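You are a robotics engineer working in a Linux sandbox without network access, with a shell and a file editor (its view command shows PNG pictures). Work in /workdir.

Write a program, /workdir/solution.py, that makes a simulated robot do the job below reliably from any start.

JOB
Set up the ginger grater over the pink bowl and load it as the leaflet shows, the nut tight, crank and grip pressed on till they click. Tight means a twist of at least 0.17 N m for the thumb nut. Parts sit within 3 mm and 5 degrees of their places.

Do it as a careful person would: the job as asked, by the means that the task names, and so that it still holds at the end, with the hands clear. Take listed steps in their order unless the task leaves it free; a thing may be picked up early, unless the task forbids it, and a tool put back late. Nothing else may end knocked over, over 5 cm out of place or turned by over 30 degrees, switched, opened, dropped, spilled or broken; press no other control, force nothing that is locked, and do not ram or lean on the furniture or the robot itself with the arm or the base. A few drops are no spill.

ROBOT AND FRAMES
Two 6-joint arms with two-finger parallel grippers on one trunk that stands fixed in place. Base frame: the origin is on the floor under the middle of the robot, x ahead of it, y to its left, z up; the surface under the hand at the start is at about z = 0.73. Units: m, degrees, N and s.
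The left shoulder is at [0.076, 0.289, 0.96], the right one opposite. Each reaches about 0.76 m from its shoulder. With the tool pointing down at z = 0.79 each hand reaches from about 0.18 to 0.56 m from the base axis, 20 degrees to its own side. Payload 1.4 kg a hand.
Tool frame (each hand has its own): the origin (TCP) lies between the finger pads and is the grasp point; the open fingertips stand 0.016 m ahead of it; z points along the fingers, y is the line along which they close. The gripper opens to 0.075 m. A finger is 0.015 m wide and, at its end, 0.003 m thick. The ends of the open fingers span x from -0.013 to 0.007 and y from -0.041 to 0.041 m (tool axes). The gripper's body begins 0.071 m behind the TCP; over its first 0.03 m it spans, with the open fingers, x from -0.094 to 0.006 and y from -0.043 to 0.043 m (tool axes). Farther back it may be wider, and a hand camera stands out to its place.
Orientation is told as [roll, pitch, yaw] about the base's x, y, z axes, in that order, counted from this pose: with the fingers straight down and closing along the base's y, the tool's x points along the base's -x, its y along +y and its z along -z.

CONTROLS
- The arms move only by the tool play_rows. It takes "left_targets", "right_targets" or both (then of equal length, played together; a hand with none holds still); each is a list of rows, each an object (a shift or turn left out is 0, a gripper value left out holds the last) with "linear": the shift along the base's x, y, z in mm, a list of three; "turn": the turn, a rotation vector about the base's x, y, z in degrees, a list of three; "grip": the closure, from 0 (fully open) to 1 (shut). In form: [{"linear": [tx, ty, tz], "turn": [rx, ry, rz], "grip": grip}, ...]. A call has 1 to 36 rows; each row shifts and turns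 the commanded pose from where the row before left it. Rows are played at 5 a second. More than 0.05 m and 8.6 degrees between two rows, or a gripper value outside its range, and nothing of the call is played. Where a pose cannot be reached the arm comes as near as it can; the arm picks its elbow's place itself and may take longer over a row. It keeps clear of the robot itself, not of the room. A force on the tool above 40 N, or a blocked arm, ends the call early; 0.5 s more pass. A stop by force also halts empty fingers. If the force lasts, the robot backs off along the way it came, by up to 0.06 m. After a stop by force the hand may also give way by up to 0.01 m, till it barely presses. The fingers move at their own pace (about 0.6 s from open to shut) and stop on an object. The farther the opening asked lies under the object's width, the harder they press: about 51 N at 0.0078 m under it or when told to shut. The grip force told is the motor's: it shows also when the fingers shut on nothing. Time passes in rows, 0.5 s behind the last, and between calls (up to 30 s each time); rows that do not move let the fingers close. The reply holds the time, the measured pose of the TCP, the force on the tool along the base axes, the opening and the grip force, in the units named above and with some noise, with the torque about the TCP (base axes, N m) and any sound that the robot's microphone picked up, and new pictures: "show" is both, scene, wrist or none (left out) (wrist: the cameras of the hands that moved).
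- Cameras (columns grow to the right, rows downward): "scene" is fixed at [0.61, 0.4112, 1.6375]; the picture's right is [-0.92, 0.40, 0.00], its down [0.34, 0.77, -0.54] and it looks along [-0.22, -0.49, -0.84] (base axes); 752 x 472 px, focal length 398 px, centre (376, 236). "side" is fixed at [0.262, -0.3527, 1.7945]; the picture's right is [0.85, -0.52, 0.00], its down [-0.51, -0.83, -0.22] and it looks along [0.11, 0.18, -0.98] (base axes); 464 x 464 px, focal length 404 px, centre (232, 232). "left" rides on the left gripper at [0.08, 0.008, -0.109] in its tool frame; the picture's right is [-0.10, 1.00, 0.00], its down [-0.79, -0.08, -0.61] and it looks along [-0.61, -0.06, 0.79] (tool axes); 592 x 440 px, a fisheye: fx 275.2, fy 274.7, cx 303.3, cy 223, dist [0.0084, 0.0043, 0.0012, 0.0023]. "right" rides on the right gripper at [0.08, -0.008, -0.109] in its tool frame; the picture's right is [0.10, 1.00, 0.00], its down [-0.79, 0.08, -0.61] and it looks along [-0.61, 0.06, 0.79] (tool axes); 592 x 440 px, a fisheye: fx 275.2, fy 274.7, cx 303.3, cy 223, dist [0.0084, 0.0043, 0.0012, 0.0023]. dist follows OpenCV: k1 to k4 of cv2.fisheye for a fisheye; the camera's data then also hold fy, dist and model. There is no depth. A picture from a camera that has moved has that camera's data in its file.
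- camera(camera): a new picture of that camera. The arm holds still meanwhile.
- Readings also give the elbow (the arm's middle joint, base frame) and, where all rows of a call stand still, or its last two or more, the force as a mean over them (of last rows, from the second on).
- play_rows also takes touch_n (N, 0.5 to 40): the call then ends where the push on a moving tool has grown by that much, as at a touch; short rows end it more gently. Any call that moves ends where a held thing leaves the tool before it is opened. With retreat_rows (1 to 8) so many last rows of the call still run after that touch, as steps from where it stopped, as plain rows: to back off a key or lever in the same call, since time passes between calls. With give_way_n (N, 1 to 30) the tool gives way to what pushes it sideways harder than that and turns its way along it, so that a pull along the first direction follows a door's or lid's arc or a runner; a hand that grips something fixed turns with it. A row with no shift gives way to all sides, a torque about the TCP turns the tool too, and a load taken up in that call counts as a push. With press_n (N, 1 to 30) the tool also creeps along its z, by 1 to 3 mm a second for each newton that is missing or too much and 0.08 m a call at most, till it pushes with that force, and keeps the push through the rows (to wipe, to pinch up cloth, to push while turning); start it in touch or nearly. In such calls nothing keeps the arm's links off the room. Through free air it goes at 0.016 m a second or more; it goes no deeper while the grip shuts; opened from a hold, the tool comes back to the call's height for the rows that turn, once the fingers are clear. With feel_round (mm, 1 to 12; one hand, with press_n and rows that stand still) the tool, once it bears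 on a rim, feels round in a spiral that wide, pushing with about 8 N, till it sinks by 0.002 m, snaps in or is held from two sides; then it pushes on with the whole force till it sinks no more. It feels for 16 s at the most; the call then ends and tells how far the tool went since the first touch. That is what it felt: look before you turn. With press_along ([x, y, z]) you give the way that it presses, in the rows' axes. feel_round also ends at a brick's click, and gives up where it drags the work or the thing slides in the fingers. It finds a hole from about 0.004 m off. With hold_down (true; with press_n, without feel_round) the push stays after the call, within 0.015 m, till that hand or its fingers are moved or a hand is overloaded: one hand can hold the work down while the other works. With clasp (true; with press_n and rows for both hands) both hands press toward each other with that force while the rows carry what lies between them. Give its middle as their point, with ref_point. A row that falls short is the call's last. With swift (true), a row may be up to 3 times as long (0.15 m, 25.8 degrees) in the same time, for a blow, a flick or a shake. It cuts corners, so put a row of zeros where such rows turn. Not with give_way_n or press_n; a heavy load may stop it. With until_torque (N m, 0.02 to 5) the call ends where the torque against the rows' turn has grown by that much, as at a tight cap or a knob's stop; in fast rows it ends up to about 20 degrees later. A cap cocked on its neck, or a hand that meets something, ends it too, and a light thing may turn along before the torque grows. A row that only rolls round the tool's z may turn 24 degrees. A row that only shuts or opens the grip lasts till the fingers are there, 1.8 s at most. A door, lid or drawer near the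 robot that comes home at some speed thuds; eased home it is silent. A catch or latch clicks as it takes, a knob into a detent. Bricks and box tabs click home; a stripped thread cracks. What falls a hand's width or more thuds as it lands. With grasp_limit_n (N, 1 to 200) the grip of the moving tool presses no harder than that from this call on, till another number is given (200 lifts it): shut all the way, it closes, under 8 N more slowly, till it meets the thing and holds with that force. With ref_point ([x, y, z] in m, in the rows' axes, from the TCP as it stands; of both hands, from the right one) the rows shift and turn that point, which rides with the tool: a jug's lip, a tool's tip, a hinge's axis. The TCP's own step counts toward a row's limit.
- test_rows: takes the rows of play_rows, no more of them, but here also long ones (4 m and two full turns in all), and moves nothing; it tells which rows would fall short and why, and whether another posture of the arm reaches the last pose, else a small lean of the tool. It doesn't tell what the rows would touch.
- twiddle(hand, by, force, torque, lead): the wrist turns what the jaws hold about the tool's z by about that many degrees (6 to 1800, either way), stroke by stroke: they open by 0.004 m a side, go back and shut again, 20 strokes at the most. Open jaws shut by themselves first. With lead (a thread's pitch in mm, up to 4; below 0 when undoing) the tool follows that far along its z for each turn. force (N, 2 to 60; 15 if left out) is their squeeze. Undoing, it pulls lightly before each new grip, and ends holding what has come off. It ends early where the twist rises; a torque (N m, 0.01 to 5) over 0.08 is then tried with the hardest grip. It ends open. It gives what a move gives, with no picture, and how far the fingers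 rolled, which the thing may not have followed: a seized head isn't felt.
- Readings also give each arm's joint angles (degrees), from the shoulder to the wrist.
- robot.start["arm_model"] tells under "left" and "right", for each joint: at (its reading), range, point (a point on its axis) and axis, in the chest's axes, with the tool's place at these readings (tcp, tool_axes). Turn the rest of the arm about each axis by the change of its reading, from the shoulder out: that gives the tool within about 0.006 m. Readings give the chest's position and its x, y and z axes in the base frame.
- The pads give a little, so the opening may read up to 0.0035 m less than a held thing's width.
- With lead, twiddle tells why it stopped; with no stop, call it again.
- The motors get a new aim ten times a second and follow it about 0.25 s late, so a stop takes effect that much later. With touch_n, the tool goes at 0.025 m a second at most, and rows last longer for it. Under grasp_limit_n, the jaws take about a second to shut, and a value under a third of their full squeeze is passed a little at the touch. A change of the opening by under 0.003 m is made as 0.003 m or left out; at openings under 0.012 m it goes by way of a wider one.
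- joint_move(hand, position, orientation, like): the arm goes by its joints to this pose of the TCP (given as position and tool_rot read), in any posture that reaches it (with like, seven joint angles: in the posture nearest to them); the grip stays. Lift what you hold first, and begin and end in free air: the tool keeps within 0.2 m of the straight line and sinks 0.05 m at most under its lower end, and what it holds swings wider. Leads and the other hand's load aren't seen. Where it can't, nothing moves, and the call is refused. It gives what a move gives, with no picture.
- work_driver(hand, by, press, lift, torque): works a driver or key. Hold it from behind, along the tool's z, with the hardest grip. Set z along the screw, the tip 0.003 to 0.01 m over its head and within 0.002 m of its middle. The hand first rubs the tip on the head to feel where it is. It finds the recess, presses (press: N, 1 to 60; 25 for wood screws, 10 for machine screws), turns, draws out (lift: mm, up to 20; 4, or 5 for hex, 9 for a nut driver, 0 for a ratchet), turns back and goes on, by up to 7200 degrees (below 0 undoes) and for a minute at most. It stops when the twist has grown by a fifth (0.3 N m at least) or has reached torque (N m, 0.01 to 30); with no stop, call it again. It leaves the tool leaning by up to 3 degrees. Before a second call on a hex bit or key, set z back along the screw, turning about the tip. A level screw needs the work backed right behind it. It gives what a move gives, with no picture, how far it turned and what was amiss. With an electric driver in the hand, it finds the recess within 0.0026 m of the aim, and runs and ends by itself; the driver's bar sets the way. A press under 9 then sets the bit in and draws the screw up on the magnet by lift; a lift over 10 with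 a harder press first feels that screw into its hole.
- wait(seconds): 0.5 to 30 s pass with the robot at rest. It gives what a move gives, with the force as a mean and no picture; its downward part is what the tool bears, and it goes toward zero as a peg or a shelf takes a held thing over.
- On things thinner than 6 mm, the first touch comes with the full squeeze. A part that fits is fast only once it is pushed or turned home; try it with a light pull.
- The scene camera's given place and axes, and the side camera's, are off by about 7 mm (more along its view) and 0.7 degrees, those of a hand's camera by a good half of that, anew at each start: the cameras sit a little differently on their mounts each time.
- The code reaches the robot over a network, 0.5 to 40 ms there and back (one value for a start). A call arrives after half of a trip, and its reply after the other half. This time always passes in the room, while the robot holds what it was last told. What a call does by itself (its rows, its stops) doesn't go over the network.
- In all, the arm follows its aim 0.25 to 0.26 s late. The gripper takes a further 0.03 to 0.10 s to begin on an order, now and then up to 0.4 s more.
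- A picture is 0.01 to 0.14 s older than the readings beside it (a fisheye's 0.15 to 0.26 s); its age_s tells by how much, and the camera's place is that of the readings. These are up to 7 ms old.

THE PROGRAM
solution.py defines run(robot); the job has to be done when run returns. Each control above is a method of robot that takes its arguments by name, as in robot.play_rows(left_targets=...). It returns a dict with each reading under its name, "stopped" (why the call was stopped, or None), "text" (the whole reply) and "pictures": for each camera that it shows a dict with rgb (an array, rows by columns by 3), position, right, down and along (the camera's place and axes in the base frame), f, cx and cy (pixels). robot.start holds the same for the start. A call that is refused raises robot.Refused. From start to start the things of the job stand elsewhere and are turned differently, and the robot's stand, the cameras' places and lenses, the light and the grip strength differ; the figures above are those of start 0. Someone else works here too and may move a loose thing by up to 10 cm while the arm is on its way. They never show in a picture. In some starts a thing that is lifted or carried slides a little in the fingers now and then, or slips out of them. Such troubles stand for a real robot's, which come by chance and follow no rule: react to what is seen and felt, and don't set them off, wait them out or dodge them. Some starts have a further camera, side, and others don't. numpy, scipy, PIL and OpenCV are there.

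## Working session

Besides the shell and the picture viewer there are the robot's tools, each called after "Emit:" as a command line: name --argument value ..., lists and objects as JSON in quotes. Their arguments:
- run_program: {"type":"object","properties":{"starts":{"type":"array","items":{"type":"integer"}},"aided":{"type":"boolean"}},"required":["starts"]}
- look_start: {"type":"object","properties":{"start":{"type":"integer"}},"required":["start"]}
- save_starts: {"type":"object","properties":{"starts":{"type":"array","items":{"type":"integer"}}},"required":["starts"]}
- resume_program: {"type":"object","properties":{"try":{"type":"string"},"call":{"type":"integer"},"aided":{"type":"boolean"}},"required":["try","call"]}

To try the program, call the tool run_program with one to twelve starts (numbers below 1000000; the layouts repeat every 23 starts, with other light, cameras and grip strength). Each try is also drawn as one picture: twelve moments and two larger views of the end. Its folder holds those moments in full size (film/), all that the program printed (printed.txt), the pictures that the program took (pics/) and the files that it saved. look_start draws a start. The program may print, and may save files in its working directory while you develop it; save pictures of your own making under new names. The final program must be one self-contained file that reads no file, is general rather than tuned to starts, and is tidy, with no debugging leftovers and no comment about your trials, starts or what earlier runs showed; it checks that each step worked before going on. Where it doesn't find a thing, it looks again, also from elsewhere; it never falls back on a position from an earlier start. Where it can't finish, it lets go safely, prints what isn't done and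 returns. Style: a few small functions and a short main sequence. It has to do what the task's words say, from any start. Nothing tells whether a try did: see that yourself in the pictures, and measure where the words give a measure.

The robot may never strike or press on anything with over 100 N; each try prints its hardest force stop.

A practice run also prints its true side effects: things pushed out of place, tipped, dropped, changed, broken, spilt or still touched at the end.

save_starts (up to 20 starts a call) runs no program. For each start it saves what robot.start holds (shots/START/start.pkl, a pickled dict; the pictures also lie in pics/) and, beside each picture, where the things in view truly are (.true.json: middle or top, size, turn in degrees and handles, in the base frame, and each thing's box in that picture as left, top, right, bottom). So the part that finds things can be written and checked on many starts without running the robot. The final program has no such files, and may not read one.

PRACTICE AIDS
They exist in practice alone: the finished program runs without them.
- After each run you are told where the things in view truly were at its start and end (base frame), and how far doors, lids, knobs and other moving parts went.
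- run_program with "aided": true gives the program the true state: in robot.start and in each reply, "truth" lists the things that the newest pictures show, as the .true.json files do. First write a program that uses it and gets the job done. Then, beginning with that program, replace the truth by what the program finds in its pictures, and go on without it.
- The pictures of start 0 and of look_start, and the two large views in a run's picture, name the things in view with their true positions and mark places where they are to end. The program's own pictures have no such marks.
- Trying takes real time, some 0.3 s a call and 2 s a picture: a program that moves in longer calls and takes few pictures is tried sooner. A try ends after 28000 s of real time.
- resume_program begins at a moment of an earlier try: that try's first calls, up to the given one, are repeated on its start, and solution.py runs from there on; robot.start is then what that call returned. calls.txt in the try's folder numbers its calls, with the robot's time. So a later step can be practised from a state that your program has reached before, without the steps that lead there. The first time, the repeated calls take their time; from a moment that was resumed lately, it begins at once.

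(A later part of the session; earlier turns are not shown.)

Emit:
run_program --starts '[14]' --aided true

```text
start 14: the program ran to its end; ended at 25 s after 14 calls; force stops 0; side effects: none; picture: runs/013_start14/film.png
truly, at the start (base frame, m): grater base middle [0.378, 0.079, 0.745], turned -89.0 degrees; catch bowl middle [0.455, 0.298, 0.76], turned 96.0 degrees; grater column middle [0.229, 0.131, 0.765], turned 26.0 degrees; drum housing middle [0.314, -0.349, 0.778], turned -145.0 degrees; grating drum middle [0.242, 0.312, 0.764], turned 93.0 degrees; feed hopper middle [0.411, -0.251, 0.758], turned 25.0 degrees; ginger chunk middle [0.385, 0.429, 0.748], turned 81.0 degrees; ginger chunk middle [0.425, 0.52, 0.748], turned -131.0 degrees; pusher middle [0.416, -0.51, 0.764], turned -77.0 degrees; thumb nut middle [0.31, -0.095, 0.739], turned -9.0 degrees; grater crank middle [0.502, -0.07, 0.74], turned 125.0 degrees; crank grip middle [0.209, -0.234, 0.742], turned 64.0 degrees; drum cradle middle [0.242, 0.321, 0.742], turned -87.0 degrees; leaflet middle [0.693, 0.051, 0.863], turned -89.0 degrees
truly, at the end (base frame, m): grater base middle [0.378, 0.079, 0.745], turned -89.0 degrees; catch bowl middle [0.455, 0.298, 0.76], turned 96.0 degrees; grater column middle [0.229, 0.131, 0.765], turned 26.0 degrees; drum housing middle [0.314, -0.349, 0.778], turned -145.0 degrees; grating drum middle [0.242, 0.312, 0.764], turned 93.0 degrees; feed hopper middle [0.411, -0.251, 0.758], turned 25.0 degrees; ginger chunk middle [0.385, 0.429, 0.748], turned 81.0 degrees; ginger chunk middle [0.425, 0.52, 0.748], turned -131.0 degrees; pusher middle [0.416, -0.51, 0.764], turned -77.0 degrees; thumb nut middle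 [0.31, -0.095, 0.739], turned -9.0 degrees; grater crank middle [0.502, -0.07, 0.74], turned 125.0 degrees; crank grip middle [0.209, -0.234, 0.742], turned 64.0 degrees; drum cradle middle [0.242, 0.321, 0.742], turned -87.0 degrees; leaflet middle [0.693, 0.051, 0.863], turned -89.0 degrees
CRASH Setback('the bowl is not where it was')
```

```bash
cd /workdir && cat > dev/show.py <<'EOF'
"""show.py run [n or n:name or a-b ...]"""
from load import *
K=dict(base=BASE,bowl=BOWL,drum=DRUM,cradle=CRADLE,housing=HOUSING,column=COLUMN,pusher=PUSHER,crank=CRANK,ginger=GINGER,second_ginger=GINGER,nut=NUT,grip=GRIP,hopper=HOPPER)
if 'LEAFLET' in globals(): K['leaflet']=LEAFLET
SH=dict({k:v.shape for k,v in K.items()},FINGER=FINGER,PALM=PALM)
def picture(d,n,cam):
    base=int(open(d+'/log.txt').readline().split()[0]) if 0 else 0
    f=f'{d}/pics/{n:03d}_{cam}'; p=json.load(open(f+'.json')); p['rgb']=cv2.imread(f+'.png')[...,::-1].copy(); return p
if __name__=='__main__':
    d=glob.glob('/workdir/runs/'+sys.argv[1])[0]; rec=pickle.load(open(d+'/rec.pkl','rb'))[0]; ims=[]; N=int(os.environ.get('N',330)); pad=int(os.environ.get('PAD',14))
    for a in sys.argv[2:]:
        rng,_,name=a.partition(':'); lo,_,hi=rng.partition('-')
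        for r in rec:
            if int(lo)<=r['n']<=int(hi or lo) and r['name'].startswith(name):
                v=View(picture(d,r['n'],r['cam']),None)
                ims.append(overlay(v,[([(SH[r['name']],EYE)],r[os.environ.get('WHICH','pose')])],n=N,pad=pad,blockers=[(SH[s],p) for s,p in r['blockers'] if s in SH],text=f"{r['n']} {r['name']} {r['score']:.2f}"))
    sheet(ims,min(len(ims),1330//N))
EOF
cat runs/013*/log.txt | head -20; ls runs/013*/pics; cd dev; python show.py '013*' 0-14
```

```text
   0 > travel left [ 20. -10. 110. 65. 0. 0.]
   1  !! play_rows None left joints allow a turn about the tool's z of: [120.0, -120.0]
   1 > travel right [-20. -10. 110. 65. 0. 0.]
   2  !! play_rows None right joints allow a turn about the tool's z of: [120.0, -120.0]
   3 mount [ 0.1 2.9 -6.7 0. 0.1 0.2]
   4 mount [-1.3 -0.6 6.2 0.1 0. 0.3]
   5 > travel left [-19.7 30.6 95.9 49.9 -18.4 -11.4]
   6  !! play_rows None left joints allow a turn about the tool's z of: [130.0, -110.0]
   7 see l base 0.00 0 d [ 0. 0. -0. 0. 0. 0.] sd [15.2 18.3 10.6] err [0. 0. 2.5]
   7 > travel left [ 20. -10. 110. 65. 0. 0.]
   8  !! play_rows None left joints allow a turn about the tool's z of: [120.0, -120.0]
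   8 > travel right [ 47.9 53.5 49. 64.2 -6.7 -23.8]
   9  !! play_rows None right joints allow a turn about the tool's z of: [140.0, -90.0]
  10 see r base 0.88 331 d [10.2 -2.3 0.1 -2.4 -0.1 2.9] sd [19. 18.7 12.3] err [ 0.5 -0.1 2.5]
  10 > travel right [-20. -10. 110. 65. 0. 0.]
  11  !! play_rows None right joints allow a turn about the tool's z of: [120.0, -120.0]
  11 SNAP begin cpu 0.93 t 21.70
  11 > fetch bowl _ (left right)
  11  > pick left bowl [ 30.3 52.5 59.9 -45.9 -171.5 12. ] 4
  11   > take_hold left bowl [ 30.3 52.5 59.9 -45.9 -171.5 12. ] 4
000_left.json
000_left.png
000_right.json
000_right.png
000_scene.json
000_scene.png
000_side.json
000_side.png
004_left.json
004_left.png
005_right.json
005_right.png
006_scene.json
006_scene.png
008_left.json
008_left.png
012_right.json
012_right.png
017_left.json
017_left.pngTraceback (most recent call last):
  File "/workdir/dev/show.py", line 15, in <module>
    v=View(picture(d,r['n'],r['cam']),None)
           ~~~~~~~^^^^^^^^^^^^^^^^^^^
  File "/workdir/dev/show.py", line 8, in picture
    f=f'{d}/pics/{n:03d}_{cam}'; p=json.load(open(f+'.json')); p['rgb']=cv2.imread(f+'.png')[...,::-1].copy(); return p
                                             ~~~~^^^^^^^^^^^
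FileNotFoundError: [Errno 2] No such file or directory: '/workdir/runs/013_start14/pics/007_left.json'
```

View /workdir/v/a.png

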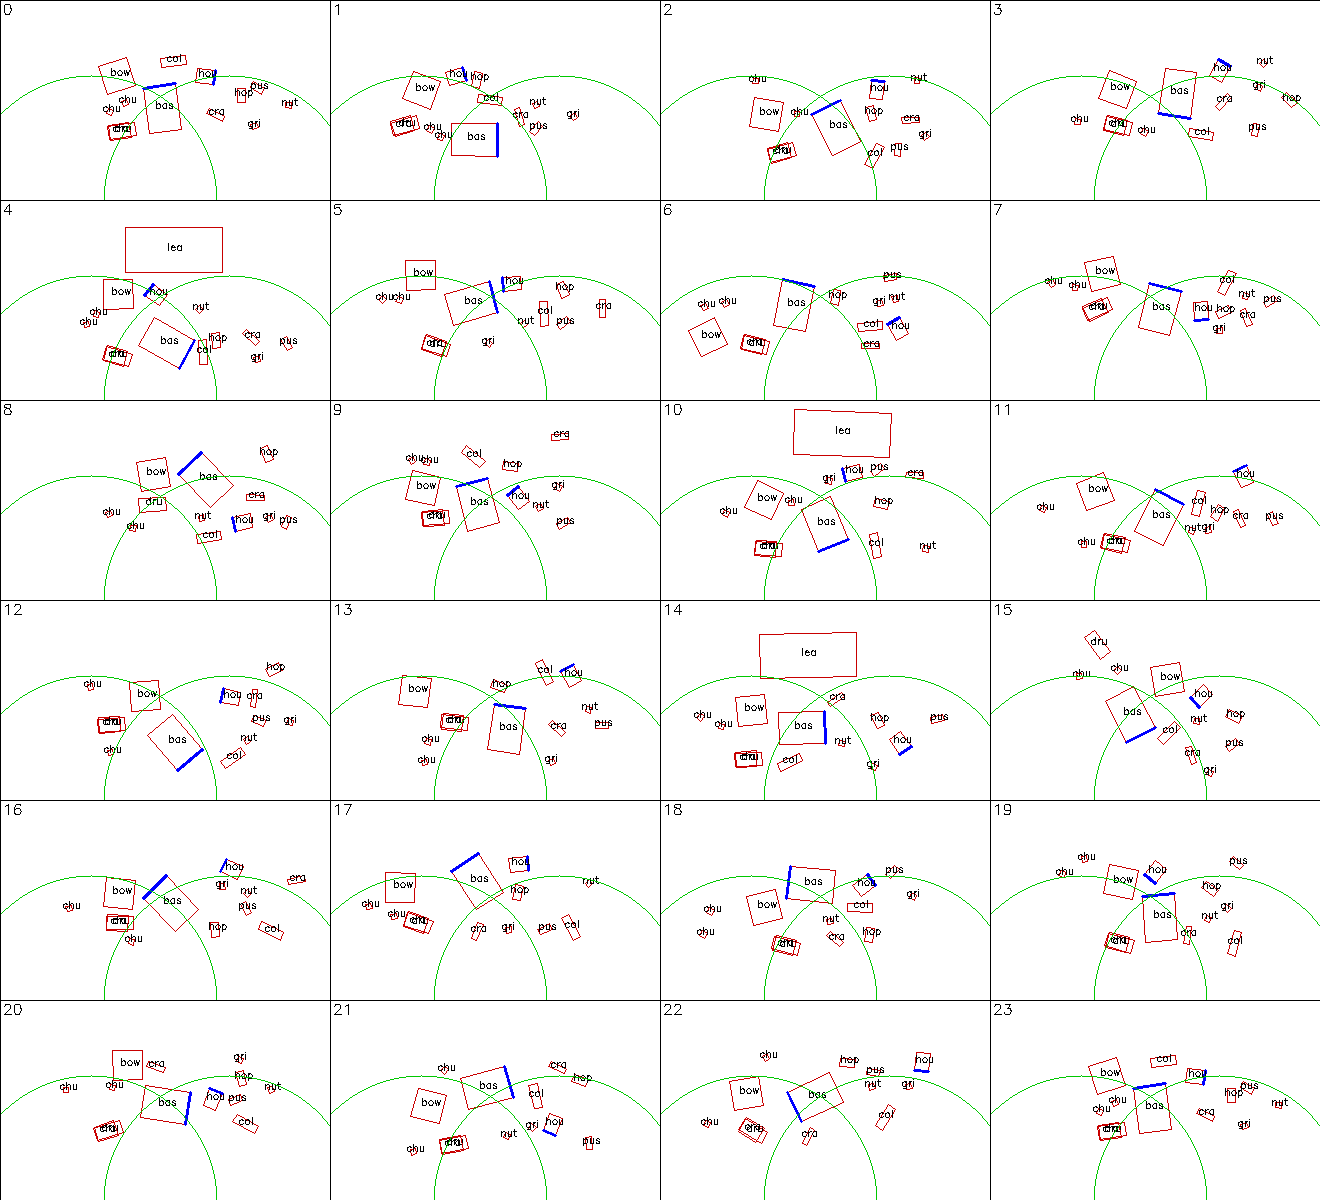

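```bash
cd /workdir/dev && python - <<'EOF'
from sub import *
sub('30','''lathe([(-200, 30), (-85, 30)], shift(-44)),
              lathe([(-140, 18), (-112, 18)], shift(88))])''','''lathe([(-200, 30), (-85, 30)], shift(-44))])''')
sub('hooks.py',"('left_','right_','chest','t:')","('left_','right_','chest','t:','left joints','right joints')")
sub('hooks.py',"_D.n+=1; r=getattr(s.r,k)(**kw); s.keep(r)","_D.n+=1; r=getattr(s.r,k)(**kw); s.keep(r); _D.k+=k=='camera'")
sub('hooks.py',"class _D: n=0;","class _D: n=0; k=0;")
sub('hooks.py',"dict(n=_D.n,cam=cam,","dict(n=_D.n,k=view.k,cam=cam,")
sub('hooks.py',"_observe=observe\n","""_vi=View.__init__
def _vinit(s,*a): _vi(s,*a); s.k=_D.k
View.__init__=_vinit
_observe=observe
""")
sub('show.py','''    base=int(open(d+'/log.txt').readline().split()[0]) if 0 else 0
    f=f'{d}/pics/{n:03d}_{cam}';''','''    fs=sorted((f[:-4] for f in glob.glob(d+'/pics/*.png') if '/000_' not in f),key=lambda f:int(f.split('/')[-1].split('_')[0]))
    f=fs[n-1] if n else f'{d}/pics/000_{cam}';''')
sub('show.py',"picture(d,r['n'],r['cam'])","picture(d,r['k'],r['cam'])")
sub('load.py',"import glob,pickle,sys,time,os,json\n","import glob,pickle,sys,time,os,json\nif os.path.exists('/workdir/v/a.png'): os.remove('/workdir/v/a.png')\n")
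EOF
python build.py m1
```

```text
(no output)
```

Emit:
run_program --starts '[14]' --aided true

```text
start 14: the program ran to its end; ended at 89 s after 73 calls; force stops 0; side effects: rotary column is still touched; picture: runs/014_start14/film.png
truly, at the start (base frame, m): grater base middle [0.378, 0.079, 0.745], turned -89.0 degrees; catch bowl middle [0.455, 0.298, 0.76], turned 96.0 degrees; grater column middle [0.229, 0.131, 0.765], turned 26.0 degrees; drum housing middle [0.314, -0.349, 0.778], turned -145.0 degrees; grating drum middle [0.242, 0.312, 0.764], turned 93.0 degrees; feed hopper middle [0.411, -0.251, 0.758], turned 25.0 degrees; ginger chunk middle [0.385, 0.429, 0.748], turned 81.0 degrees; ginger chunk middle [0.425, 0.52, 0.748], turned -131.0 degrees; pusher middle [0.416, -0.51, 0.764], turned -77.0 degrees; thumb nut middle [0.31, -0.095, 0.739], turned -9.0 degrees; grater crank middle [0.502, -0.07, 0.74], turned 125.0 degrees; crank grip middle [0.209, -0.234, 0.742], turned 64.0 degrees; drum cradle middle [0.242, 0.321, 0.742], turned -87.0 degrees; leaflet middle [0.693, 0.051, 0.863], turned -89.0 degrees
truly, at the end (base frame, m): grater base middle [0.378, 0.079, 0.745], turned -89.0 degrees; catch bowl middle [0.378, 0.117, 0.775], turned 39.0 degrees; grater column middle [0.388, -0.045, 0.991], turned -69.0 degrees; drum housing middle [0.314, -0.349, 0.778], turned -145.0 degrees; grating drum middle [0.242, 0.312, 0.764], turned 93.0 degrees; feed hopper middle [0.411, -0.251, 0.758], turned 25.0 degrees; ginger chunk middle [0.385, 0.429, 0.748], turned 81.0 degrees; ginger chunk middle [0.425, 0.52, 0.748], turned -131.0 degrees; pusher middle [0.416, -0.51, 0.764], turned -77.0 degrees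; thumb nut middle [0.31, -0.095, 0.739], turned -9.0 degrees; grater crank middle [0.502, -0.07, 0.74], turned 125.0 degrees; crank grip middle [0.209, -0.234, 0.742], turned 64.0 degrees; drum cradle middle [0.242, 0.321, 0.742], turned -87.0 degrees; leaflet middle [0.693, 0.051, 0.863], turned -89.0 degrees
CRASH Setback('the right arm was held up')
```

```bash
cd /workdir && grep -v "travel\|set_jaws" runs/014*/log.txt | cut -c1-130 | head -130
```

```text
   3 mount [ 0.1 2.9 -6.7 0. 0.1 0.2]
   4 mount [-1.3 -0.6 6.2 0.1 0. 0.3]
   7 see l base 0.98 383 d [ 8.5 5.5 0.2 1.8 -0.8 2.2] sd [15.2 18.3 10.6] err [-0.4 -0.2 2.5]
  10 see r base 0.87 327 d [ 9.3 -2.6 0.2 -2.5 0.1 0.3] sd [18.9 18.7 12.2] err [ 0.1 -0.2 2.5]
  11 SNAP begin cpu 0.99 t 21.70
  11 > fetch bowl _ (left right)
  11  > pick left bowl [ 30.3 52.5 59.9 -45.9 -171.5 12. ] 4
  11   > take_hold left bowl [ 30.3 52.5 59.9 -45.9 -171.5 12. ] 4
  14    see l bowl 0.89 94 d [ 9.2 0.5 0.7 -0.9 -0.8 1. ] sd [6. 7.3 3.7] err [-1. 1.2 0. ]
  16    see l bowl 0.95 104 d [ 2.3 0.1 -0.7 -0. -0.1 0.2] sd [1.2 1.6 0.8] err [-1. 1.5 -0. ]
  18    see l bowl 0.90 99 d [-0.6 0.1 0.3 0. 0.2 0.1] sd [0.9 1.2 0.7] err [-1. 1.5 -0. ]
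  23   see l bowl 0.81 89 d [ 2.4 -1.7 1. 6.5 -0.2 -0.1] sd [2.2 2.3 1.6] err [-0.8 2.4 1.2]
  23 > insert left bowl _
  23  > bring left bowl _
  26   see l base 0.93 198 d [ 4.4 0. 1. 0.1 -0.9 -0.3] sd [3.9 4.9 2.5] err [ 0.3 -2.1 2.5]
  26   see l base 0.93 198 d [ 0.1 0. -0.1 0. -0.1 -0. ] sd [0.3 0.3 0.6] err [ 0.3 -2.1 2.5]
  26   see l bowl 0.84 90 d [-0.1 -0.6 -1.1 -1.2 -0.5 -0. ] sd [0.3 0.5 0.4] err [-1.9 -1.6 1.7]
  28  see r base 0.81 216 d [-1.8 -1.3 -1. -1.1 -0.1 -0.1] sd [4.3 5.8 4.8] err [ 0.6 -2.2 2.5]
  28  see r bowl 0.90 105 d [-0.6 1.9 -1.6 -1. -1.9 0.1] sd [0.4 0.6 0.7] err [-3.6 -0.5 0. ]
  30  see l base 0.97 189 d [ 0. 0.3 -0.2 -0. 0.1 0.2] sd [1. 1.3 0.8] err [ 0.6 -2.1 2.5]
  30  see l bowl 0.81 86 d [ 0.6 -2.1 1.3 0.9 1.9 0. ] sd [0.5 0.5 0.6] err [-1.8 -2.1 1.4]
  31  see r base 0.82 195 d [ 0.5 -0.5 -0.2 -0.1 -0. 0. ] sd [0.3 0.3 0.3] err [ 0.5 -2.1 2.5]
  31  see r bowl 0.92 114 d [ 0.2 1.3 -1. -1.1 -1.9 0.1] sd [0.4 0.5 0.7] err [-3.5 -0.9 0.4]
  31  > line_up left bowl _ 5
  31   miss [ 1.01  1.01  6.62  0.32  0.01 -0.  ] lead [ 0. 0. -0.1 -0.1 -0.6 -0.1] F [-3.9 1.6 -0.8]
  32   miss [ 0.51 -1.13  6.06 -0.09 -0.11 -0.  ] lead [ 0.1 0.1 0.1 -0.2 -0.6 -0.1] F [-0.6 0.2 -0.3]
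  33   miss [ 0.17  0.36  4.87 -0.04 -0.02  0.1 ] lead [ 0. 0.2 -0.1 -0. -0.6 -0. ] F [0.2 0. 0.1]
  34   miss [ 0.3   0.39  4.67 -0.04 -0.02  0.1 ] lead [-0.1 0.2 -0.2 0.1 -0.6 -0. ] F [-2.9 0.2 0.5]
  35   miss [-0.08  0.17  4.78 -0.04 -0.02 -0.  ] lead [-0.1 0.2 -0.3 0.2 -0.5 -0.1] F [-1. -0.9 -1. ]
  36  see l base 0.96 186 d [-0.3 0.1 0.4 0. -0.1 0. ] sd [0.5 0.7 0.5] err [ 0.5 -2. 2.5]
  36  see l bowl 0.81 86 d [-0.3 -1.4 0.8 1.1 1.9 -0. ] sd [0.4 0.5 0.6] err [-1.5 -1.3 1.3]
  37  see r base 0.87 198 d [ 0.2 -0.1 -0. -0.1 0. 0. ] sd [0.2 0.2 0.2] err [ 0.5 -2. 2.5]
  37  see r bowl 0.94 117 d [ 0.1 1.6 -1.2 -1. -1.9 0. ] sd [0.4 0.5 0.6] err [-3.4 -0.1 0.2]
  37  > line_up left bowl _ 4.50
  37   miss [-0.39  0.44  4.41  0.11 -0.04 -0.04] lead [-0.1 0.2 -0.3 0.2 -0.5 -0.1] F [-1. -0.9 -1. ]
  38   miss [-0.91  0.2   4.72  0.16  0.04 -0.04] lead [ 0. 0.3 -0.3 0. -0.6 0. ] F [ 0.2 -0.2 -0.5]
  39   miss [-0.25  0.49  4.22  0.25 -0.01  0.06] lead [ 0.1 0.2 -0.2 -0.1 -0.8 0.2] F [-1.4 0. 0.4]
  40   miss [-0.33  0.17  5.14 -0.11  0.21 -0.14] lead [ 0. 0.2 -0.1 -0.3 -0.6 -0.1] F [-2.2 0.7 -0.2]
  41   miss [-0.52  0.08  4.45  0.03  0.24 -0.14] lead [-0. 0. 0.1 -0.6 -0.4 -0.2] F [-1.1 -0.2 -0.7]
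  42   miss [ 0.69 -2.56  4.26 -0.38 -0.11  0.06] lead [ 0. -0.1 0.1 -0.1 -0.2 -0.1] F [ 3. 0. -0.8]
  43   miss [-1.66  1.61  2.72  0.21  0.13  0.06] lead [ 0.1 -0.1 -0.3 0.2 -0.3 0. ] F [-1. 1.2 -1.2]
  44   miss [-0.14  0.27  4.91  0.08  0.09  0.16] lead [ 0.1 -0.1 -0.3 -0. -0.3 0.2] F [-0.9 0.1 -0.1]
  44  > slide_in left bowl _
  44   miss [-0.14  0.27  4.91  0.08  0.09  0.16] lead [ 0.1 -0.1 -0.3 -0. -0.3 0.2] F [-0.9 0.1 -0.1]
  45   miss [-0.26  0.65  1.91  0.05 -0.12 -0.24] lead [ 0. 0.3 0.1 -0.1 -0.1 -0.1] F [-0.1 0. 0.3]
  46   miss [-0.51  1.12 -0.4  -0.01  0.15  0.16] lead [-0.1 0.5 -0.2 -0.2 0. -0.1] F [-0.3 1.1 0.1]
  47   miss [-1.06  1.1  -0.63  0.3   0.31 -0.14] lead [-0.1 0.2 0.1 -0.9 0.1 -0.1] F [-3.5 0.9 1.3]
  48   miss [-0.64  1.54 -1.25  0.2   0.14 -0.14] lead [-0.1 0.3 0.5 -0.8 0.6 -0.2] F [2.1 0. 3.5]
  48   = -1.25
  49  see l base 0.94 187 d [-0.4 0.1 0. -0. 0. 0.1] sd [0.9 1.2 0.8] err [ 0.5 -2. 2.5]
  49  see l bowl 0.84 90 d [-0.6 -2.2 2.2 0.2 2. -0. ] sd [0.4 0.5 0.6] err [-1.5 -1.2 1.8]
  50  see r base 0.90 187 d [ 0.2 -0. -0.1 -0. -0. 0. ] sd [0.2 0.1 0.2] err [ 0.5 -2. 2.5]
  50  see r bowl 0.94 115 d [ 0.7 1.6 -1.2 -1. -1.8 0. ] sd [0.4 0.5 0.6] err [-2.9 0.5 0.6]
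  50 > let_go left base
  54 see l base 0.96 206 d [-2.2 0.8 0.3 -0. 0.2 0.2] sd [1.6 2. 1.1] err [ 0.4 -2.2 2.5]
  54 see l bowl 0.90 104 d [-0.3 -0.9 0.6 0.3 0.2 0.3] sd [0.5 0.5 0.6] err [-2.7 -1.2 1.3]
  55 see r base 0.89 185 d [ 0.3 0.1 0. -0. 0. -0. ] sd [0.1 0.1 0.2] err [ 0.5 -2.1 2.5]
  55 see r bowl 0.95 119 d [ 0.9 0.8 -1.3 -0.4 -1.9 0.1] sd [0.3 0.3 0.3] err [-3.4 -0.4 -0. ]
  55 miss [-0.19  1.02 -0.78 -0.96 -1.31  0.27]
  55 SNAP bowl cpu 4.17 t 61.60
  55 > fetch column _ (left right)
  56  > pick right column [ -0.  8.3 47.5 -116.4 116.4 20.5] 32
  56   > take_hold right column [ -0.  8.3 47.5 -116.4 116.4 20.5] 32
  60    see r column 0.82 145 d [ 3. 3.8 0.3 0.4 -0.9 2.9] sd [6. 5.9 3.5] err [-0.3 0.5 -0. ]
  62    see r column 0.86 185 d [ 0.1 0.5 -0.3 0.1 0.2 -0.1] sd [1.1 1.1 0.7] err [-0.2 0.5 -0. ]
  63    !! play_rows None right hand out of reach, approached as far as the arm can: row 2 (row 2: the arm would meet the robot's 
  64    see r column 0.85 193 d [ 0.7 0.3 0.9 0. -0. 0. ] sd [0.5 0.5 0.4] err [-0.2 0.8 -0. ]
  66    !! play_rows None right hand out of reach, approached as far as the arm can: row 1 (row 1: the arm would meet the robot's 
  67    !! play_rows None right hand out of reach, approached as far as the arm can: row 1 (row 1: the arm would meet the robot's 
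  68    !! play_rows None right hand out of reach, approached as far as the arm can: row 1 (row 1: the arm would meet the robot's 
  69    !! play_rows None right hand out of reach, approached as far as the arm can: row 1 (row 1: the arm would meet the robot's 
  72   see r column 0.80 168 d [-0.3 -0.6 0.8 0.4 1. -0. ] sd [2.4 2.4 1.5] err [ 1.8 -1.1 1. ]
  72 > insert right column _
  72  > bring right column _
  73    SETBACK the right arm was held up
  73 CRASH Traceback (most recent call last):
  File "solution.py", line 1090, in run
    try: body(_Spy(robot))
         ~~~~^^^^^^^^^^^^^
  File "solution.py", line 1113, in run
    a=fetch(th,seat,w.arms); insert(a,th,seat); let_go(a,seat.host); watch(th,seat,w.arms); miss_of(th,seat); snap(w,th.name)
                             ~~~~~~^^^^^^^^^^^
  File "solution.py", line 1048, in f
    r=g(*a,**k)
  File "solution.py", line 1003, in insert
    bring(arm, thing, seat)
    ~~~~~^^^^^^^^^^^^^^^^^^
  File "solution.py", line 1048, in f
    r=g(*a,**k)
  File "solution.py", line 971, in bring
    ~~~~~~^^^^^^^^^^^^^^^^^^^^^^
  File "solution.py", line 1048, in f
    r=g(*a,**k)
    raise Setback(f"the {arm.side} arm was held up")
<run_path>.Setback: the right arm was held up

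  73 END cpu 5.74
```

```bash
cd /workdir && grep '!!' runs/014*/log.txt | cut -c1-600 | head -2; grep -B3 SETBACK runs/014*/log.txt; cd dev; python - <<'EOF'
from sub import *
sub('hooks.py',"except Exception as e: log('CRASH',_tb.format_exc());","except Exception as e: log('CRASH',e if isinstance(e,Setback) else _tb.format_exc());")
EOF
cat > m2.py <<'EOF'
@harness
def run(robot):
    w=World(robot); out=[]; rng=np.random.default_rng(int(abs(w.left.read[0])*1000))
    for a in w.arms: rest(a)
    for k in range(300):
        a=w.arms[k%2]
        while 1:
            q=rng.uniform(LOWEST,HIGHEST); q[0]=rng.uniform(-100,100); T=links(a.side,q)[-1]
            m=np.array([np.clip(q[0],-40,40),30,80,q[3],q[4],q[5]])
            if 740<T[2,3]<1100 and T[2,2]<.2 and 80<T[0,3]<420: break
        path=np.vstack([np.linspace(a.aim,m,7)[:-1],np.linspace(m,q,31)])
        out.append((a.side,path,a.other.read,robot.test_rows(**{a.side+'_targets':rows_for(a,path)})['text']))
    _pk.dump(out,open('tests.pkl','wb'))
EOF
python build.py m2
```

```text
  63    !! play_rows None right hand out of reach, approached as far as the arm can: row 2 (row 2: the arm would meet the robot's body; short by 0.007 m and 0.0 degrees)
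  66    !! play_rows None right hand out of reach, approached as far as the arm can: row 1 (row 1: the arm would meet the robot's body; short by 0.007 m and 0.0 degrees)
  72 > insert right column _
  72  > bring right column _
  72   > travel right [ 45.3 39.1 83.3 44.7 -11.7 39.6]
  73    SETBACK the right arm was held up
```

Emit:
run_program --starts '[14,1]'

```text
start 14: the program ran to its end; ended at 15 s after 302 calls; force stops 0; side effects: none; picture: runs/015_start14/film.png
truly, at the start (base frame, m): grater base middle [0.378, 0.079, 0.745], turned -89.0 degrees; catch bowl middle [0.455, 0.298, 0.76], turned 96.0 degrees; grater column middle [0.229, 0.131, 0.765], turned 26.0 degrees; drum housing middle [0.314, -0.349, 0.778], turned -145.0 degrees; grating drum middle [0.242, 0.312, 0.764], turned 93.0 degrees; feed hopper middle [0.411, -0.251, 0.758], turned 25.0 degrees; ginger chunk middle [0.385, 0.429, 0.748], turned 81.0 degrees; ginger chunk middle [0.425, 0.52, 0.748], turned -131.0 degrees; pusher middle [0.416, -0.51, 0.764], turned -77.0 degrees; thumb nut middle [0.31, -0.095, 0.739], turned -9.0 degrees; grater crank middle [0.502, -0.07, 0.74], turned 125.0 degrees; crank grip middle [0.209, -0.234, 0.742], turned 64.0 degrees; drum cradle middle [0.242, 0.321, 0.742], turned -87.0 degrees; leaflet middle [0.693, 0.051, 0.863], turned -89.0 degrees
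truly, at the end (base frame, m): grater base middle [0.378, 0.079, 0.745], turned -89.0 degrees; catch bowl middle [0.455, 0.298, 0.76], turned 96.0 degrees; grater column middle [0.229, 0.131, 0.765], turned 26.0 degrees; drum housing middle [0.314, -0.349, 0.778], turned -145.0 degrees; grating drum middle [0.242, 0.312, 0.764], turned 93.0 degrees; feed hopper middle [0.411, -0.251, 0.758], turned 25.0 degrees; ginger chunk middle [0.385, 0.429, 0.748], turned 81.0 degrees; ginger chunk middle [0.425, 0.52, 0.748], turned -131.0 degrees; pusher middle [0.416, -0.51, 0.764], turned -77.0 degrees; thumb nut middle [0.31, -0.095, 0.739], turned -9.0 degrees; grater crank middle [0.502, -0.07, 0.74], turned 125.0 degrees; crank grip middle [0.209, -0.234, 0.742], turned 64.0 degrees; drum cradle middle [0.242, 0.321, 0.742], turned -87.0 degrees

start 1: the program ran to its end; ended at 5 s after 302 calls; force stops 0; side effects: none; picture: runs/015_start1/film.png
truly, at the start (base frame, m): grater base middle [0.328, 0.068, 0.745], turned -91.0 degrees; catch bowl middle [0.542, 0.296, 0.76], turned -111.0 degrees; grater column middle [0.499, 0.0, 0.765], turned 173.0 degrees; drum housing middle [0.602, 0.147, 0.778], turned -72.0 degrees; grating drum middle [0.388, 0.37, 0.764], turned 106.0 degrees; feed hopper middle [0.587, 0.056, 0.758], turned 167.0 degrees; ginger chunk middle [0.372, 0.26, 0.748], turned 57.0 degrees; ginger chunk middle [0.338, 0.213, 0.748], turned -18.0 degrees; pusher middle [0.375, -0.201, 0.764], turned 138.0 degrees; thumb nut middle [0.479, -0.201, 0.739], turned 25.0 degrees; grater crank middle [0.426, -0.129, 0.74], turned 17.0 degrees; crank grip middle [0.427, -0.364, 0.742], turned 41.0 degrees; drum cradle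 middle [0.386, 0.379, 0.742], turned -74.0 degrees
truly, at the end (base frame, m): grater base middle [0.328, 0.068, 0.745], turned -91.0 degrees; catch bowl middle [0.542, 0.296, 0.76], turned -111.0 degrees; grater column middle [0.499, 0.0, 0.765], turned 173.0 degrees; drum housing middle [0.602, 0.147, 0.778], turned -72.0 degrees; grating drum middle [0.388, 0.37, 0.764], turned 106.0 degrees; feed hopper middle [0.587, 0.056, 0.758], turned 167.0 degrees; ginger chunk middle [0.372, 0.26, 0.748], turned 57.0 degrees; ginger chunk middle [0.338, 0.213, 0.748], turned -18.0 degrees; pusher middle [0.375, -0.201, 0.764], turned 138.0 degrees; thumb nut middle [0.479, -0.201, 0.739], turned 25.0 degrees; grater crank middle [0.426, -0.129, 0.74], turned 17.0 degrees; crank grip middle [0.427, -0.364, 0.742], turned 41.0 degrees; drum cradle middle [0.386, 0.379, 0.742], turned -74.0 degrees
```

View /workdir/runs/014_start14/film.png

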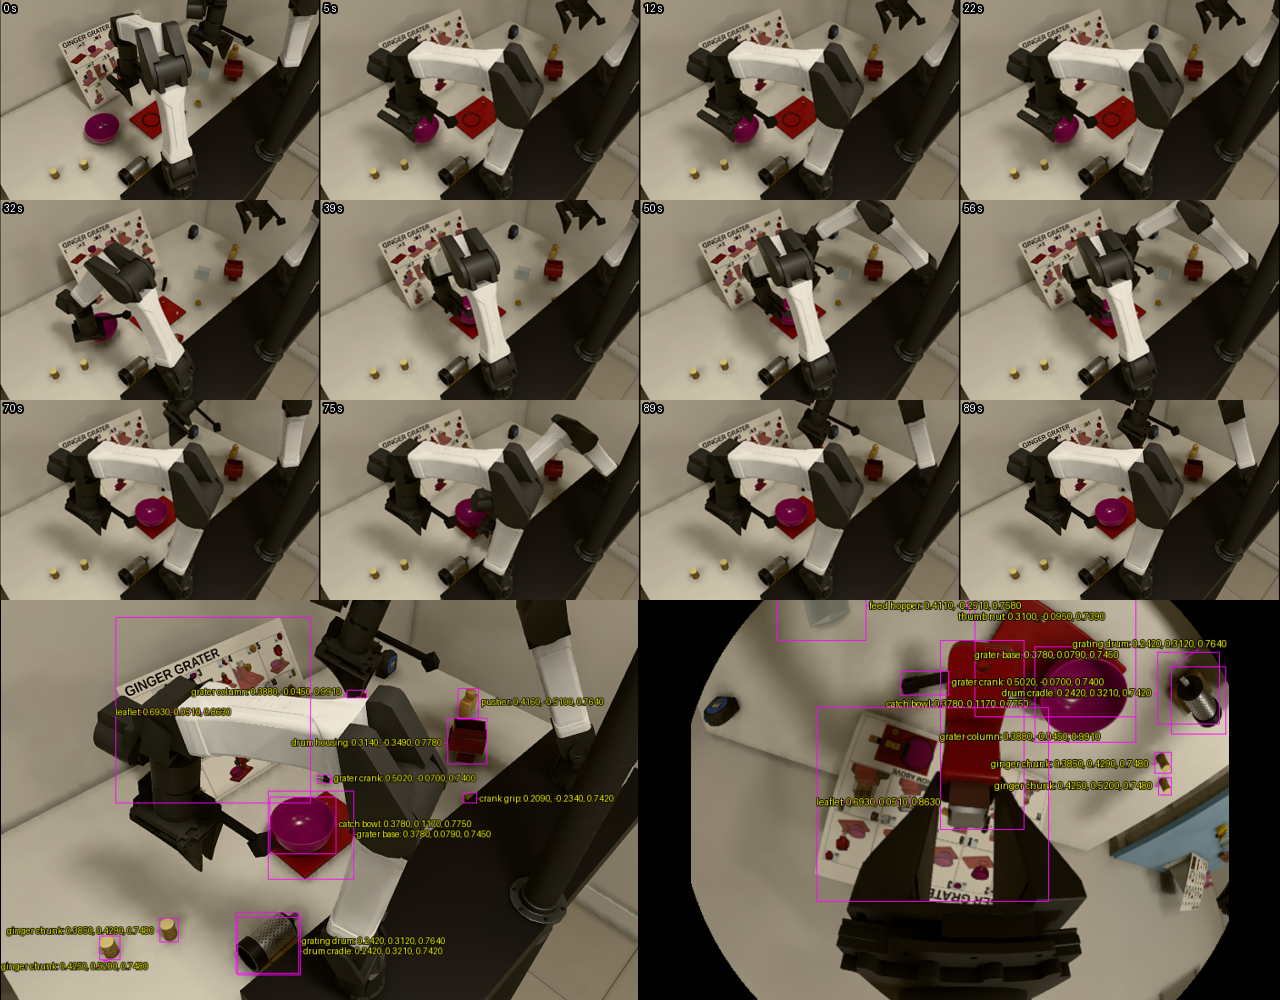

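```bash
cd /workdir/dev && cat > t_body.py <<'EOF'
from t_plan import *
import re,collections
w=world(14); D=sum([pickle.load(open(f,'rb')) for f in glob.glob('../runs/015*/tests.pkl')],[])
C=collections.Counter(); B=[]; free=[]
for side,path,oq,text in D:
    a=getattr(w,side); m=re.search(r'\(row (\d+): ([^;]*); short by ([\d.]+) m',text)
    n=int(m[1]) if m else 37; C[m[2] if m else 'ok']+=1
    c,r=arm_balls(a,path,75.); free.append(c[:n])
    if m and 'body' in m[2]: B.append((c[n],c[n-1],path[n],float(m[3])))
    elif m and C[m[2]]<4: print(side,path[n],text[:200])
print(C); free=np.vstack(free)
def gaps(c): return TRUNK.gap(c.reshape(-1,3)).reshape(c.shape[:-1])-r
print('free min per ball',[(i,round(float(g))) for i,g in enumerate(gaps(free).min(0))])
rows=[(int(gaps(c).argmin()),round(float(gaps(c).min())),round(float(gaps(p).min())),c[gaps(c).argmin()].round().tolist(),q.round().tolist()) for c,p,q,s in B]
print(np.percentile([x[1] for x in rows],[0,10,25,50,75,90,95,100]))
for x in sorted(rows,key=lambda x:-x[1])[:40:2]: print(x)
pickle.dump((B,free,r),open('/tmp/body.pkl','wb'))
EOF
python t_body.py
```

```text
right [  85.2   44.3   88.5   -7.6  -29.2 -108.8] right hand would fall short: row 29, 30, 31, 32, 33, 34, 35, 36 (row 29: the arm would meet the other arm; short by 0.024 m and 2.0 degrees; no clear posture reaches the last pose from here)
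right [ 66.5  54.1  60.5  22.   66.  108.4] right hand would fall short: row 36 (row 36: the arm would meet the other arm; short by 0.005 m and 0.0 degrees; no clear posture reaches the last pose from here)
left [-79.9  64.5  41.7  15.1  37.  -57. ] left hand would fall short: row 32, 33, 34, 35, 36 (row 32: the arm would meet the other arm; short by 0.019 m and 1.0 degrees; no clear posture reaches the last pose from here)
Counter({'ok': 441, "the arm would meet the robot's body": 147, 'the arm would meet the other arm': 12})
free min per ball [(0, -20), (1, 2), (2, 29), (3, -6), (4, -11), (5, -39), (6, -29), (7, -37), (8, -29), (9, -35), (10, -29), (11, -33), (12, -30), (13, -33), (14, -26), (15, -36), (16, -27), (17, -33), (18, -27), (19, -31), (20, -27), (21, -29), (22, -23), (23, -34), (24, -23), (25, -32), (26, -24), (27, -28), (28, -24), (29, -25), (30, -19), (31, -29), (32, -19), (33, -29), (34, -20), (35, -25), (36, -20), (37, -21), (38, -19), (39, -18), (40, -14), (41, -23), (42, -15), (43, -21), (44, -16), (45, -16), (46, -27), (47, -19), (48, -22), (49, -11), (50, -16), (51, -18), (52, -10), (53, -17), (54, -26), (55, -26), (56, -22), (57, -17), (58, -13), (59, -8), (60, -8), (61, -9), (62, -50), (63, -42), (64, -25), (65, -32), (66, -34), (67, -15), (68, -12), (69, -20), (70, -21), (71, -5), (72, -9), (73, -18), (74, -16), (75, -34), (76, -66), (77, -35), (78, -58)]
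[-67.  -39.  -22.  -10.    7.5  18.   23.7  40. ]
(58, 40, 43, [189.0, -391.0, 784.0], [14.0, 89.0, 131.0, 47.0, -83.0, -86.0])
(5, 36, 41, [234.0, -90.0, 752.0], [50.0, 80.0, 115.0, 45.0, -57.0, 33.0])
(62, 27, 26, [174.0, -429.0, 792.0], [-48.0, 40.0, 132.0, 35.0, 15.0, 105.0])
(62, 26, 34, [192.0, -365.0, 801.0], [-36.0, 62.0, 117.0, 78.0, 41.0, 50.0])
(62, 23, 33, [189.0, 277.0, 818.0], [-35.0, 44.0, 137.0, 52.0, 57.0, 69.0])
(64, 21, 36, [187.0, -33.0, 859.0], [62.0, 30.0, 113.0, 44.0, -14.0, -88.0])
(55, 20, 35, [180.0, -302.0, 829.0], [-2.0, 23.0, 142.0, 41.0, -9.0, 116.0])
(78, 18, 17, [180.0, -409.0, 771.0], [-43.0, 71.0, 131.0, 48.0, 65.0, -91.0])
(4, 17, 19, [207.0, -99.0, 820.0], [54.0, 80.0, 126.0, 25.0, -67.0, -106.0])
(28, 16, 23, [168.0, -197.0, 817.0], [10.0, 40.0, 123.0, 57.0, 31.0, -45.0])
(60, 16, 23, [176.0, -88.0, 859.0], [59.0, 38.0, 105.0, 69.0, -19.0, 6.0])
(36, 16, 25, [169.0, -215.0, 817.0], [-11.0, 56.0, 125.0, 68.0, 57.0, -99.0])
(61, 15, 19, [175.0, -429.0, 841.0], [-46.0, 37.0, 120.0, 62.0, 19.0, -1.0])
(13, 13, 18, [164.0, -112.0, 837.0], [-61.0, 58.0, 56.0, 70.0, -35.0, 33.0])
(76, 12, 21, [192.0, -91.0, 913.0], [63.0, 37.0, 102.0, 45.0, -2.0, -8.0])
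(61, 12, 17, [172.0, -23.0, 814.0], [-61.0, 68.0, 66.0, 84.0, -4.0, -1.0])
(13, 11, 16, [162.0, 153.0, 828.0], [57.0, 62.0, 62.0, 69.0, 39.0, 114.0])
(78, 10, 18, [206.0, -509.0, 917.0], [-55.0, 30.0, 129.0, 53.0, 32.0, 22.0])
(78, 8, 20, [204.0, 232.0, 904.0], [-25.0, 18.0, 157.0, 25.0, 59.0, 71.0])
(12, 7, 20, [159.0, -297.0, 851.0], [3.0, 3.0, 137.0, 58.0, -3.0, -30.0])
```

```bash
cd /workdir/dev && cat > t_body2.py <<'EOF'
from load import *
from scipy.optimize import minimize
B,free,r=pickle.load(open('/tmp/body.pkl','rb')); bad=np.array([b[0] for b in B]); 
free=free[(free[:,6:,0]-r[6:]).min(1)<200]; print(len(free))
names='x z0 z1 y  shr shz fing plate s1 s2 cam mot wri up elb fore w3'.split()
p0=np.array([150,835,890,480,55,990,0,0,0,0,0,0,0,0,0,0,0.])
def gap(c,p,arg=False):
    rr=r+np.r_[p[13],p[14],[p[15]]*3,p[16],[p[6]]*56,[p[7]]*12,p[8:13]]
    d=np.stack([c[...,0]-p[0],abs(c[...,1])-p[3],abs(c[...,2]-(p[1]+p[2])/2)-(p[2]-p[1])/2],-1)
    g=norm(np.maximum(d,0))+np.minimum(d.max(-1),0)
    g2=np.maximum(np.hypot(c[...,0]-60,abs(c[...,1])-300)-p[4],abs(c[...,2]-(p[5]+890)/2)-(p[5]-890)/2); g2[:,:2]=99
    g=np.minimum(g,g2)-rr
    return g.argmin(1) if arg else g.min(1)
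def loss(p): return np.minimum(np.logaddexp(0,gap(bad,p)/2),5).sum()+np.minimum(np.logaddexp(0,-gap(free,p)/2),8).sum()+(((p-p0)/np.r_[[40]*6,2,[10]*10])**2).sum()
p=minimize(loss,p0,method='BFGS',options=dict(eps=.3,maxiter=50)).x
print(dict(zip(names,p.round().tolist()))); print(np.sort(gap(bad,p))[-25:],np.sort(gap(free,p))[:15])
for i in np.argsort(-gap(bad,p))[:8]: k=gap(bad,p,1)[i]; print(k,bad[i,k],B[i][2])
import collections; print(collections.Counter(gap(bad,p,1).tolist()))
EOF
python t_body2.py
```

```text
5823
{'x': 163.0, 'z0': 792.0, 'z1': 858.0, 'y': 430.0, 'shr': 55.0, 'shz': 1003.0, 'fing': 2.0, 'plate': 7.0, 's1': -3.0, 's2': -12.0, 'cam': -15.0, 'mot': -5.0, 'wri': -16.0, 'up': -0.0, 'elb': -0.0, 'fore': 7.0, 'w3': -1.0}
[ 2.49  2.54  3.2   3.35  3.64  3.71  4.13  4.17  4.91  4.96  5.22  5.91  5.94  6.12  6.58  7.3   7.35  8.19  9.18  9.26 11.3  11.41 14.34 14.97 29.64] [-8.49 -7.57 -6.39 -6.29 -5.17 -5.03 -3.93 -3.45 -3.15 -3.13 -3.01 -2.8  -2.73 -2.55 -2.14]
62 [  65.16 -193.31  988.32] [-98.78  34.08 114.39 -51.57  76.83  46.2 ]
12 [ 160.16 -277.65  875.69] [ -7.58 -42.69 150.68  57.89  18.3  -58.29]
64 [106.76 466.98 849.32] [  84.11   17.21  142.06   31.01  -30.48 -114.36]
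76 [ 117.35  316.99 1029.49] [ 21.46  -7.6  132.96  74.08  44.59 -24.97]
6 [166.55  42.67 871.59] [ 95.99  17.   122.55  17.02 -44.26 -67.15]
76 [ 112.22 -239.59  767.23] [ 50.42  80.39 115.12  44.7  -56.87  33.  ]
76 [ 138.69 -309.26  958.15] [-33.23  30.19 139.07  64.35  79.84 -32.04]
64 [ 156.62 -133.74  888.47] [ 62.69  20.06 127.73  77.79 -24.65  -5.45]
Counter({76: 36, 5: 12, 13: 11, 60: 10, 12: 9, 62: 9, 78: 7, 61: 6, 64: 6, 6: 5, 55: 4, 52: 3, 77: 3, 45: 3, 54: 3, 71: 2, 74: 2, 73: 2, 67: 2, 4: 1, 29: 1, 9: 1, 48: 1, 46: 1, 75: 1, 63: 1, 44: 1, 7: 1, 21: 1, 30: 1, 31: 1})
```

```bash
cd /workdir/dev && python - <<'EOF'
from sub import *
sub('65','''(x, y, -73, 16, 0)''','''(x, y, -73, 18, 0)''')
sub('65','''(20, 0, -135, 14, 0), (50, 0, -128, 14, 0), (86, 0, -118, 30, 0), (-44, 0, -112, 36, 0), (-44, 0, -166, 46, 0)])''','''(20, 0, -135, 12, 0), (50, 0, -128, 10, 0), (85, 0, -116, 25, 0), (-44, 0, -112, 34, 0), (-44, 0, -166, 42, 0)])''')
sub('65','''(x, 0, 55), 40)''','''(x, 0, 55), 45)''')
sub('65','''box((-200, 150), both(480), (835, 910)), *(lathe([(900, 60), (1000, 60)]''','''box((-200, 165), both(440), (795, 868)), *(lathe([(860, 62), (1005, 62)]''')
sub('60','''        for arm, aim in aims.items():
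            arm.aim = arm.read if world.reply["stopped"] else aim
        if world.reply["stopped"]:
            raise Setback(f"a move was stopped: {world.reply['stopped']}")
''','''        for arm, aim in aims.items():
            arm.aim = arm.read if f"{arm.side} hand out of reach" in world.reply["text"] else aim
''')
sub('60','''        arm.follow()


def rows_for''','''        arm.follow()
        arm.aim = arm.read if reply["stopped"] else arm.aim
    if reply["stopped"]:
        raise Setback(f"a move was stopped: {reply['stopped']}")


def rows_for''')
sub('75','look(arm, arm.world.base, seat.host, thing)','watch(thing, seat, [arm])')
sub('hooks.py',"*(['lead',a.aim-a.read,'F',np.array(a.world.reply[a.side+'_contact_force'])] if isinstance(a,Arm) else [])","*(['W',wrench(a)] if isinstance(a,Arm) else [])")
sub('hooks.py',"def begin(robot):","""def wrench(a):
    T=links(a.side,a.read)[-1]; J=np.kron(np.eye(2),T[:3,:3])@joint_slopes(a.side,a.read); J[:3]=np.degrees(J[:3])
    return np.linalg.solve(J.T,STIFFNESS*(a.aim-a.read))/np.repeat([1,100],3)
def begin(robot):""")
EOF
cat > /workdir/L <<'EOF'
#!/bin/bash
# L run [from [to]] : compact log
awk -v a=${2:-0} -v b=${3:-99999} '!($1+0>0) || ($1>=a && $1<=b)' /workdir/runs/$1*/log.txt | grep -v "${X:-> travel\|set_jaws\|> bring\|> take_hold\|> insert}" | sed 's/  */ /g; s/\[ /[/g; s/ \]/]/g' | cut -c1-${C:-150}
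EOF
chmod +x /workdir/L; python build.py m1 '014*' bowl
```

```text
resume /workdir/runs/014_start14 call 55
```

```bash
cd /workdir/dev && python - <<'EOF'
from sub import *
sub('m1.py',"        a=fetch(","        if th.parent is not w: continue\n        a=fetch(")
EOF
python build.py m1 '014*' bowl; sed -n 53,56p ../runs/014*/calls.txt
```

```text
resume /workdir/runs/014_start14 call 55
53 61.6 s play_rows
54 61.6 s camera
55 61.8 s camera
56 64.5 s play_rows
```

Emit:
resume_program --try "014_start14" --call 53 --aided true

```text
start 14: the program ran to its end; ended at 87 s after 20 calls; force stops 0; side effects: rotary column is still touched; picture: runs/016_start14/film.png
truly, at the start (base frame, m): grater base middle [0.378, 0.079, 0.745], turned -89.0 degrees; catch bowl middle [0.455, 0.298, 0.76], turned 96.0 degrees; grater column middle [0.229, 0.131, 0.765], turned 26.0 degrees; drum housing middle [0.314, -0.349, 0.778], turned -145.0 degrees; grating drum middle [0.242, 0.312, 0.764], turned 93.0 degrees; feed hopper middle [0.411, -0.251, 0.758], turned 25.0 degrees; ginger chunk middle [0.385, 0.429, 0.748], turned 81.0 degrees; ginger chunk middle [0.425, 0.52, 0.748], turned -131.0 degrees; pusher middle [0.416, -0.51, 0.764], turned -77.0 degrees; thumb nut middle [0.31, -0.095, 0.739], turned -9.0 degrees; grater crank middle [0.502, -0.07, 0.74], turned 125.0 degrees; crank grip middle [0.209, -0.234, 0.742], turned 64.0 degrees; drum cradle middle [0.242, 0.321, 0.742], turned -87.0 degrees; leaflet middle [0.693, 0.051, 0.863], turned -89.0 degrees
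truly, at the end (base frame, m): grater base middle [0.378, 0.079, 0.745], turned -89.0 degrees; catch bowl middle [0.378, 0.117, 0.775], turned 39.0 degrees; grater column middle [0.374, 0.017, 0.809], turned -88.0 degrees; drum housing middle [0.314, -0.349, 0.778], turned -145.0 degrees; grating drum middle [0.242, 0.312, 0.764], turned 93.0 degrees; feed hopper middle [0.411, -0.251, 0.758], turned 25.0 degrees; ginger chunk middle [0.385, 0.429, 0.748], turned 81.0 degrees; ginger chunk middle [0.425, 0.52, 0.748], turned -131.0 degrees; pusher middle [0.416, -0.51, 0.764], turned -77.0 degrees; thumb nut middle [0.31, -0.095, 0.739], turned -9.0 degrees; grater crank middle [0.502, -0.07, 0.74], turned 125.0 degrees; crank grip middle [0.209, -0.234, 0.742], turned 64.0 degrees; leaflet middle [0.693, 0.051, 0.863], turned -89.0 degrees; drum cradle middle [0.242, 0.321, 0.742], turned -87.0 degrees
CRASH Setback('the right camera has no view of the column')
```

```bash
cd /workdir; ls runs | tail -1; ./L 016 | grep -v " base " | head -150
```

```text
016_start14
 57 > fetch column _ (left right)
 58 > pick left column [1.4 11. 47.9 0. -170. 0.] 30
 62 see l column 0.92 176 d [-5.4 0.1 1.8 0.6 0.4 2.3] sd [4. 4.5 1.6] err [-1.1 -1.2 0.]
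 64 see l column 0.91 197 d [-0.9 0.1 0.3 0.1 0. -0.1] sd [1.2 1.4 0.8] err [-1.4 -1.2 0.]
 66 see l column 0.88 214 d [-0.1 -0.2 0.5 0. -0. 0.] sd [1. 1.1 0.6] err [-1.3 -1.4 0.1]
 71 see l column 0.88 201 d [0.1 0. 0.6 -0. -0.2 -0.1] sd [2.4 2.4 1.5] err [-1.4 -1.2 0.8]
 75 see l column 0.78 178 d [-0.1 0. 0.1 0. -0. -0.] sd [0.2 0.2 0.4] err [2. -0.9 1.3]
 75 SETBACK the right camera has no view of the column
 75 CRASH the right camera has no view of the column
 75 END cpu 1.81
```

```bash
cd /workdir/dev && python - <<'EOF'
from sub import *
sub('65',"if slack(joints[i]) > 4][:500]","if slack(joints[i]) > 4]")
sub('hooks.py',"_observe=observe\n","""_drive=drive
def drive(aims,*a,**k):
    b={x:(x.aim,x.read) for x in aims}; _drive(aims,*a,**k)
    for x in aims: _D.moves.append((_D.n,x.side,*b[x],x.aim,x.read,x.world.reply['t']))
_observe=observe
""")
sub('hooks.py',"class _D: n=0;","class _D: moves=[]; n=0;")
sub('hooks.py',"(_D.rec,_D.snaps)","(_D.rec,_D.snaps,_D.moves)")
EOF
python build.py m1 '014*' bowl
```

```text
resume /workdir/runs/014_start14 call 55
```

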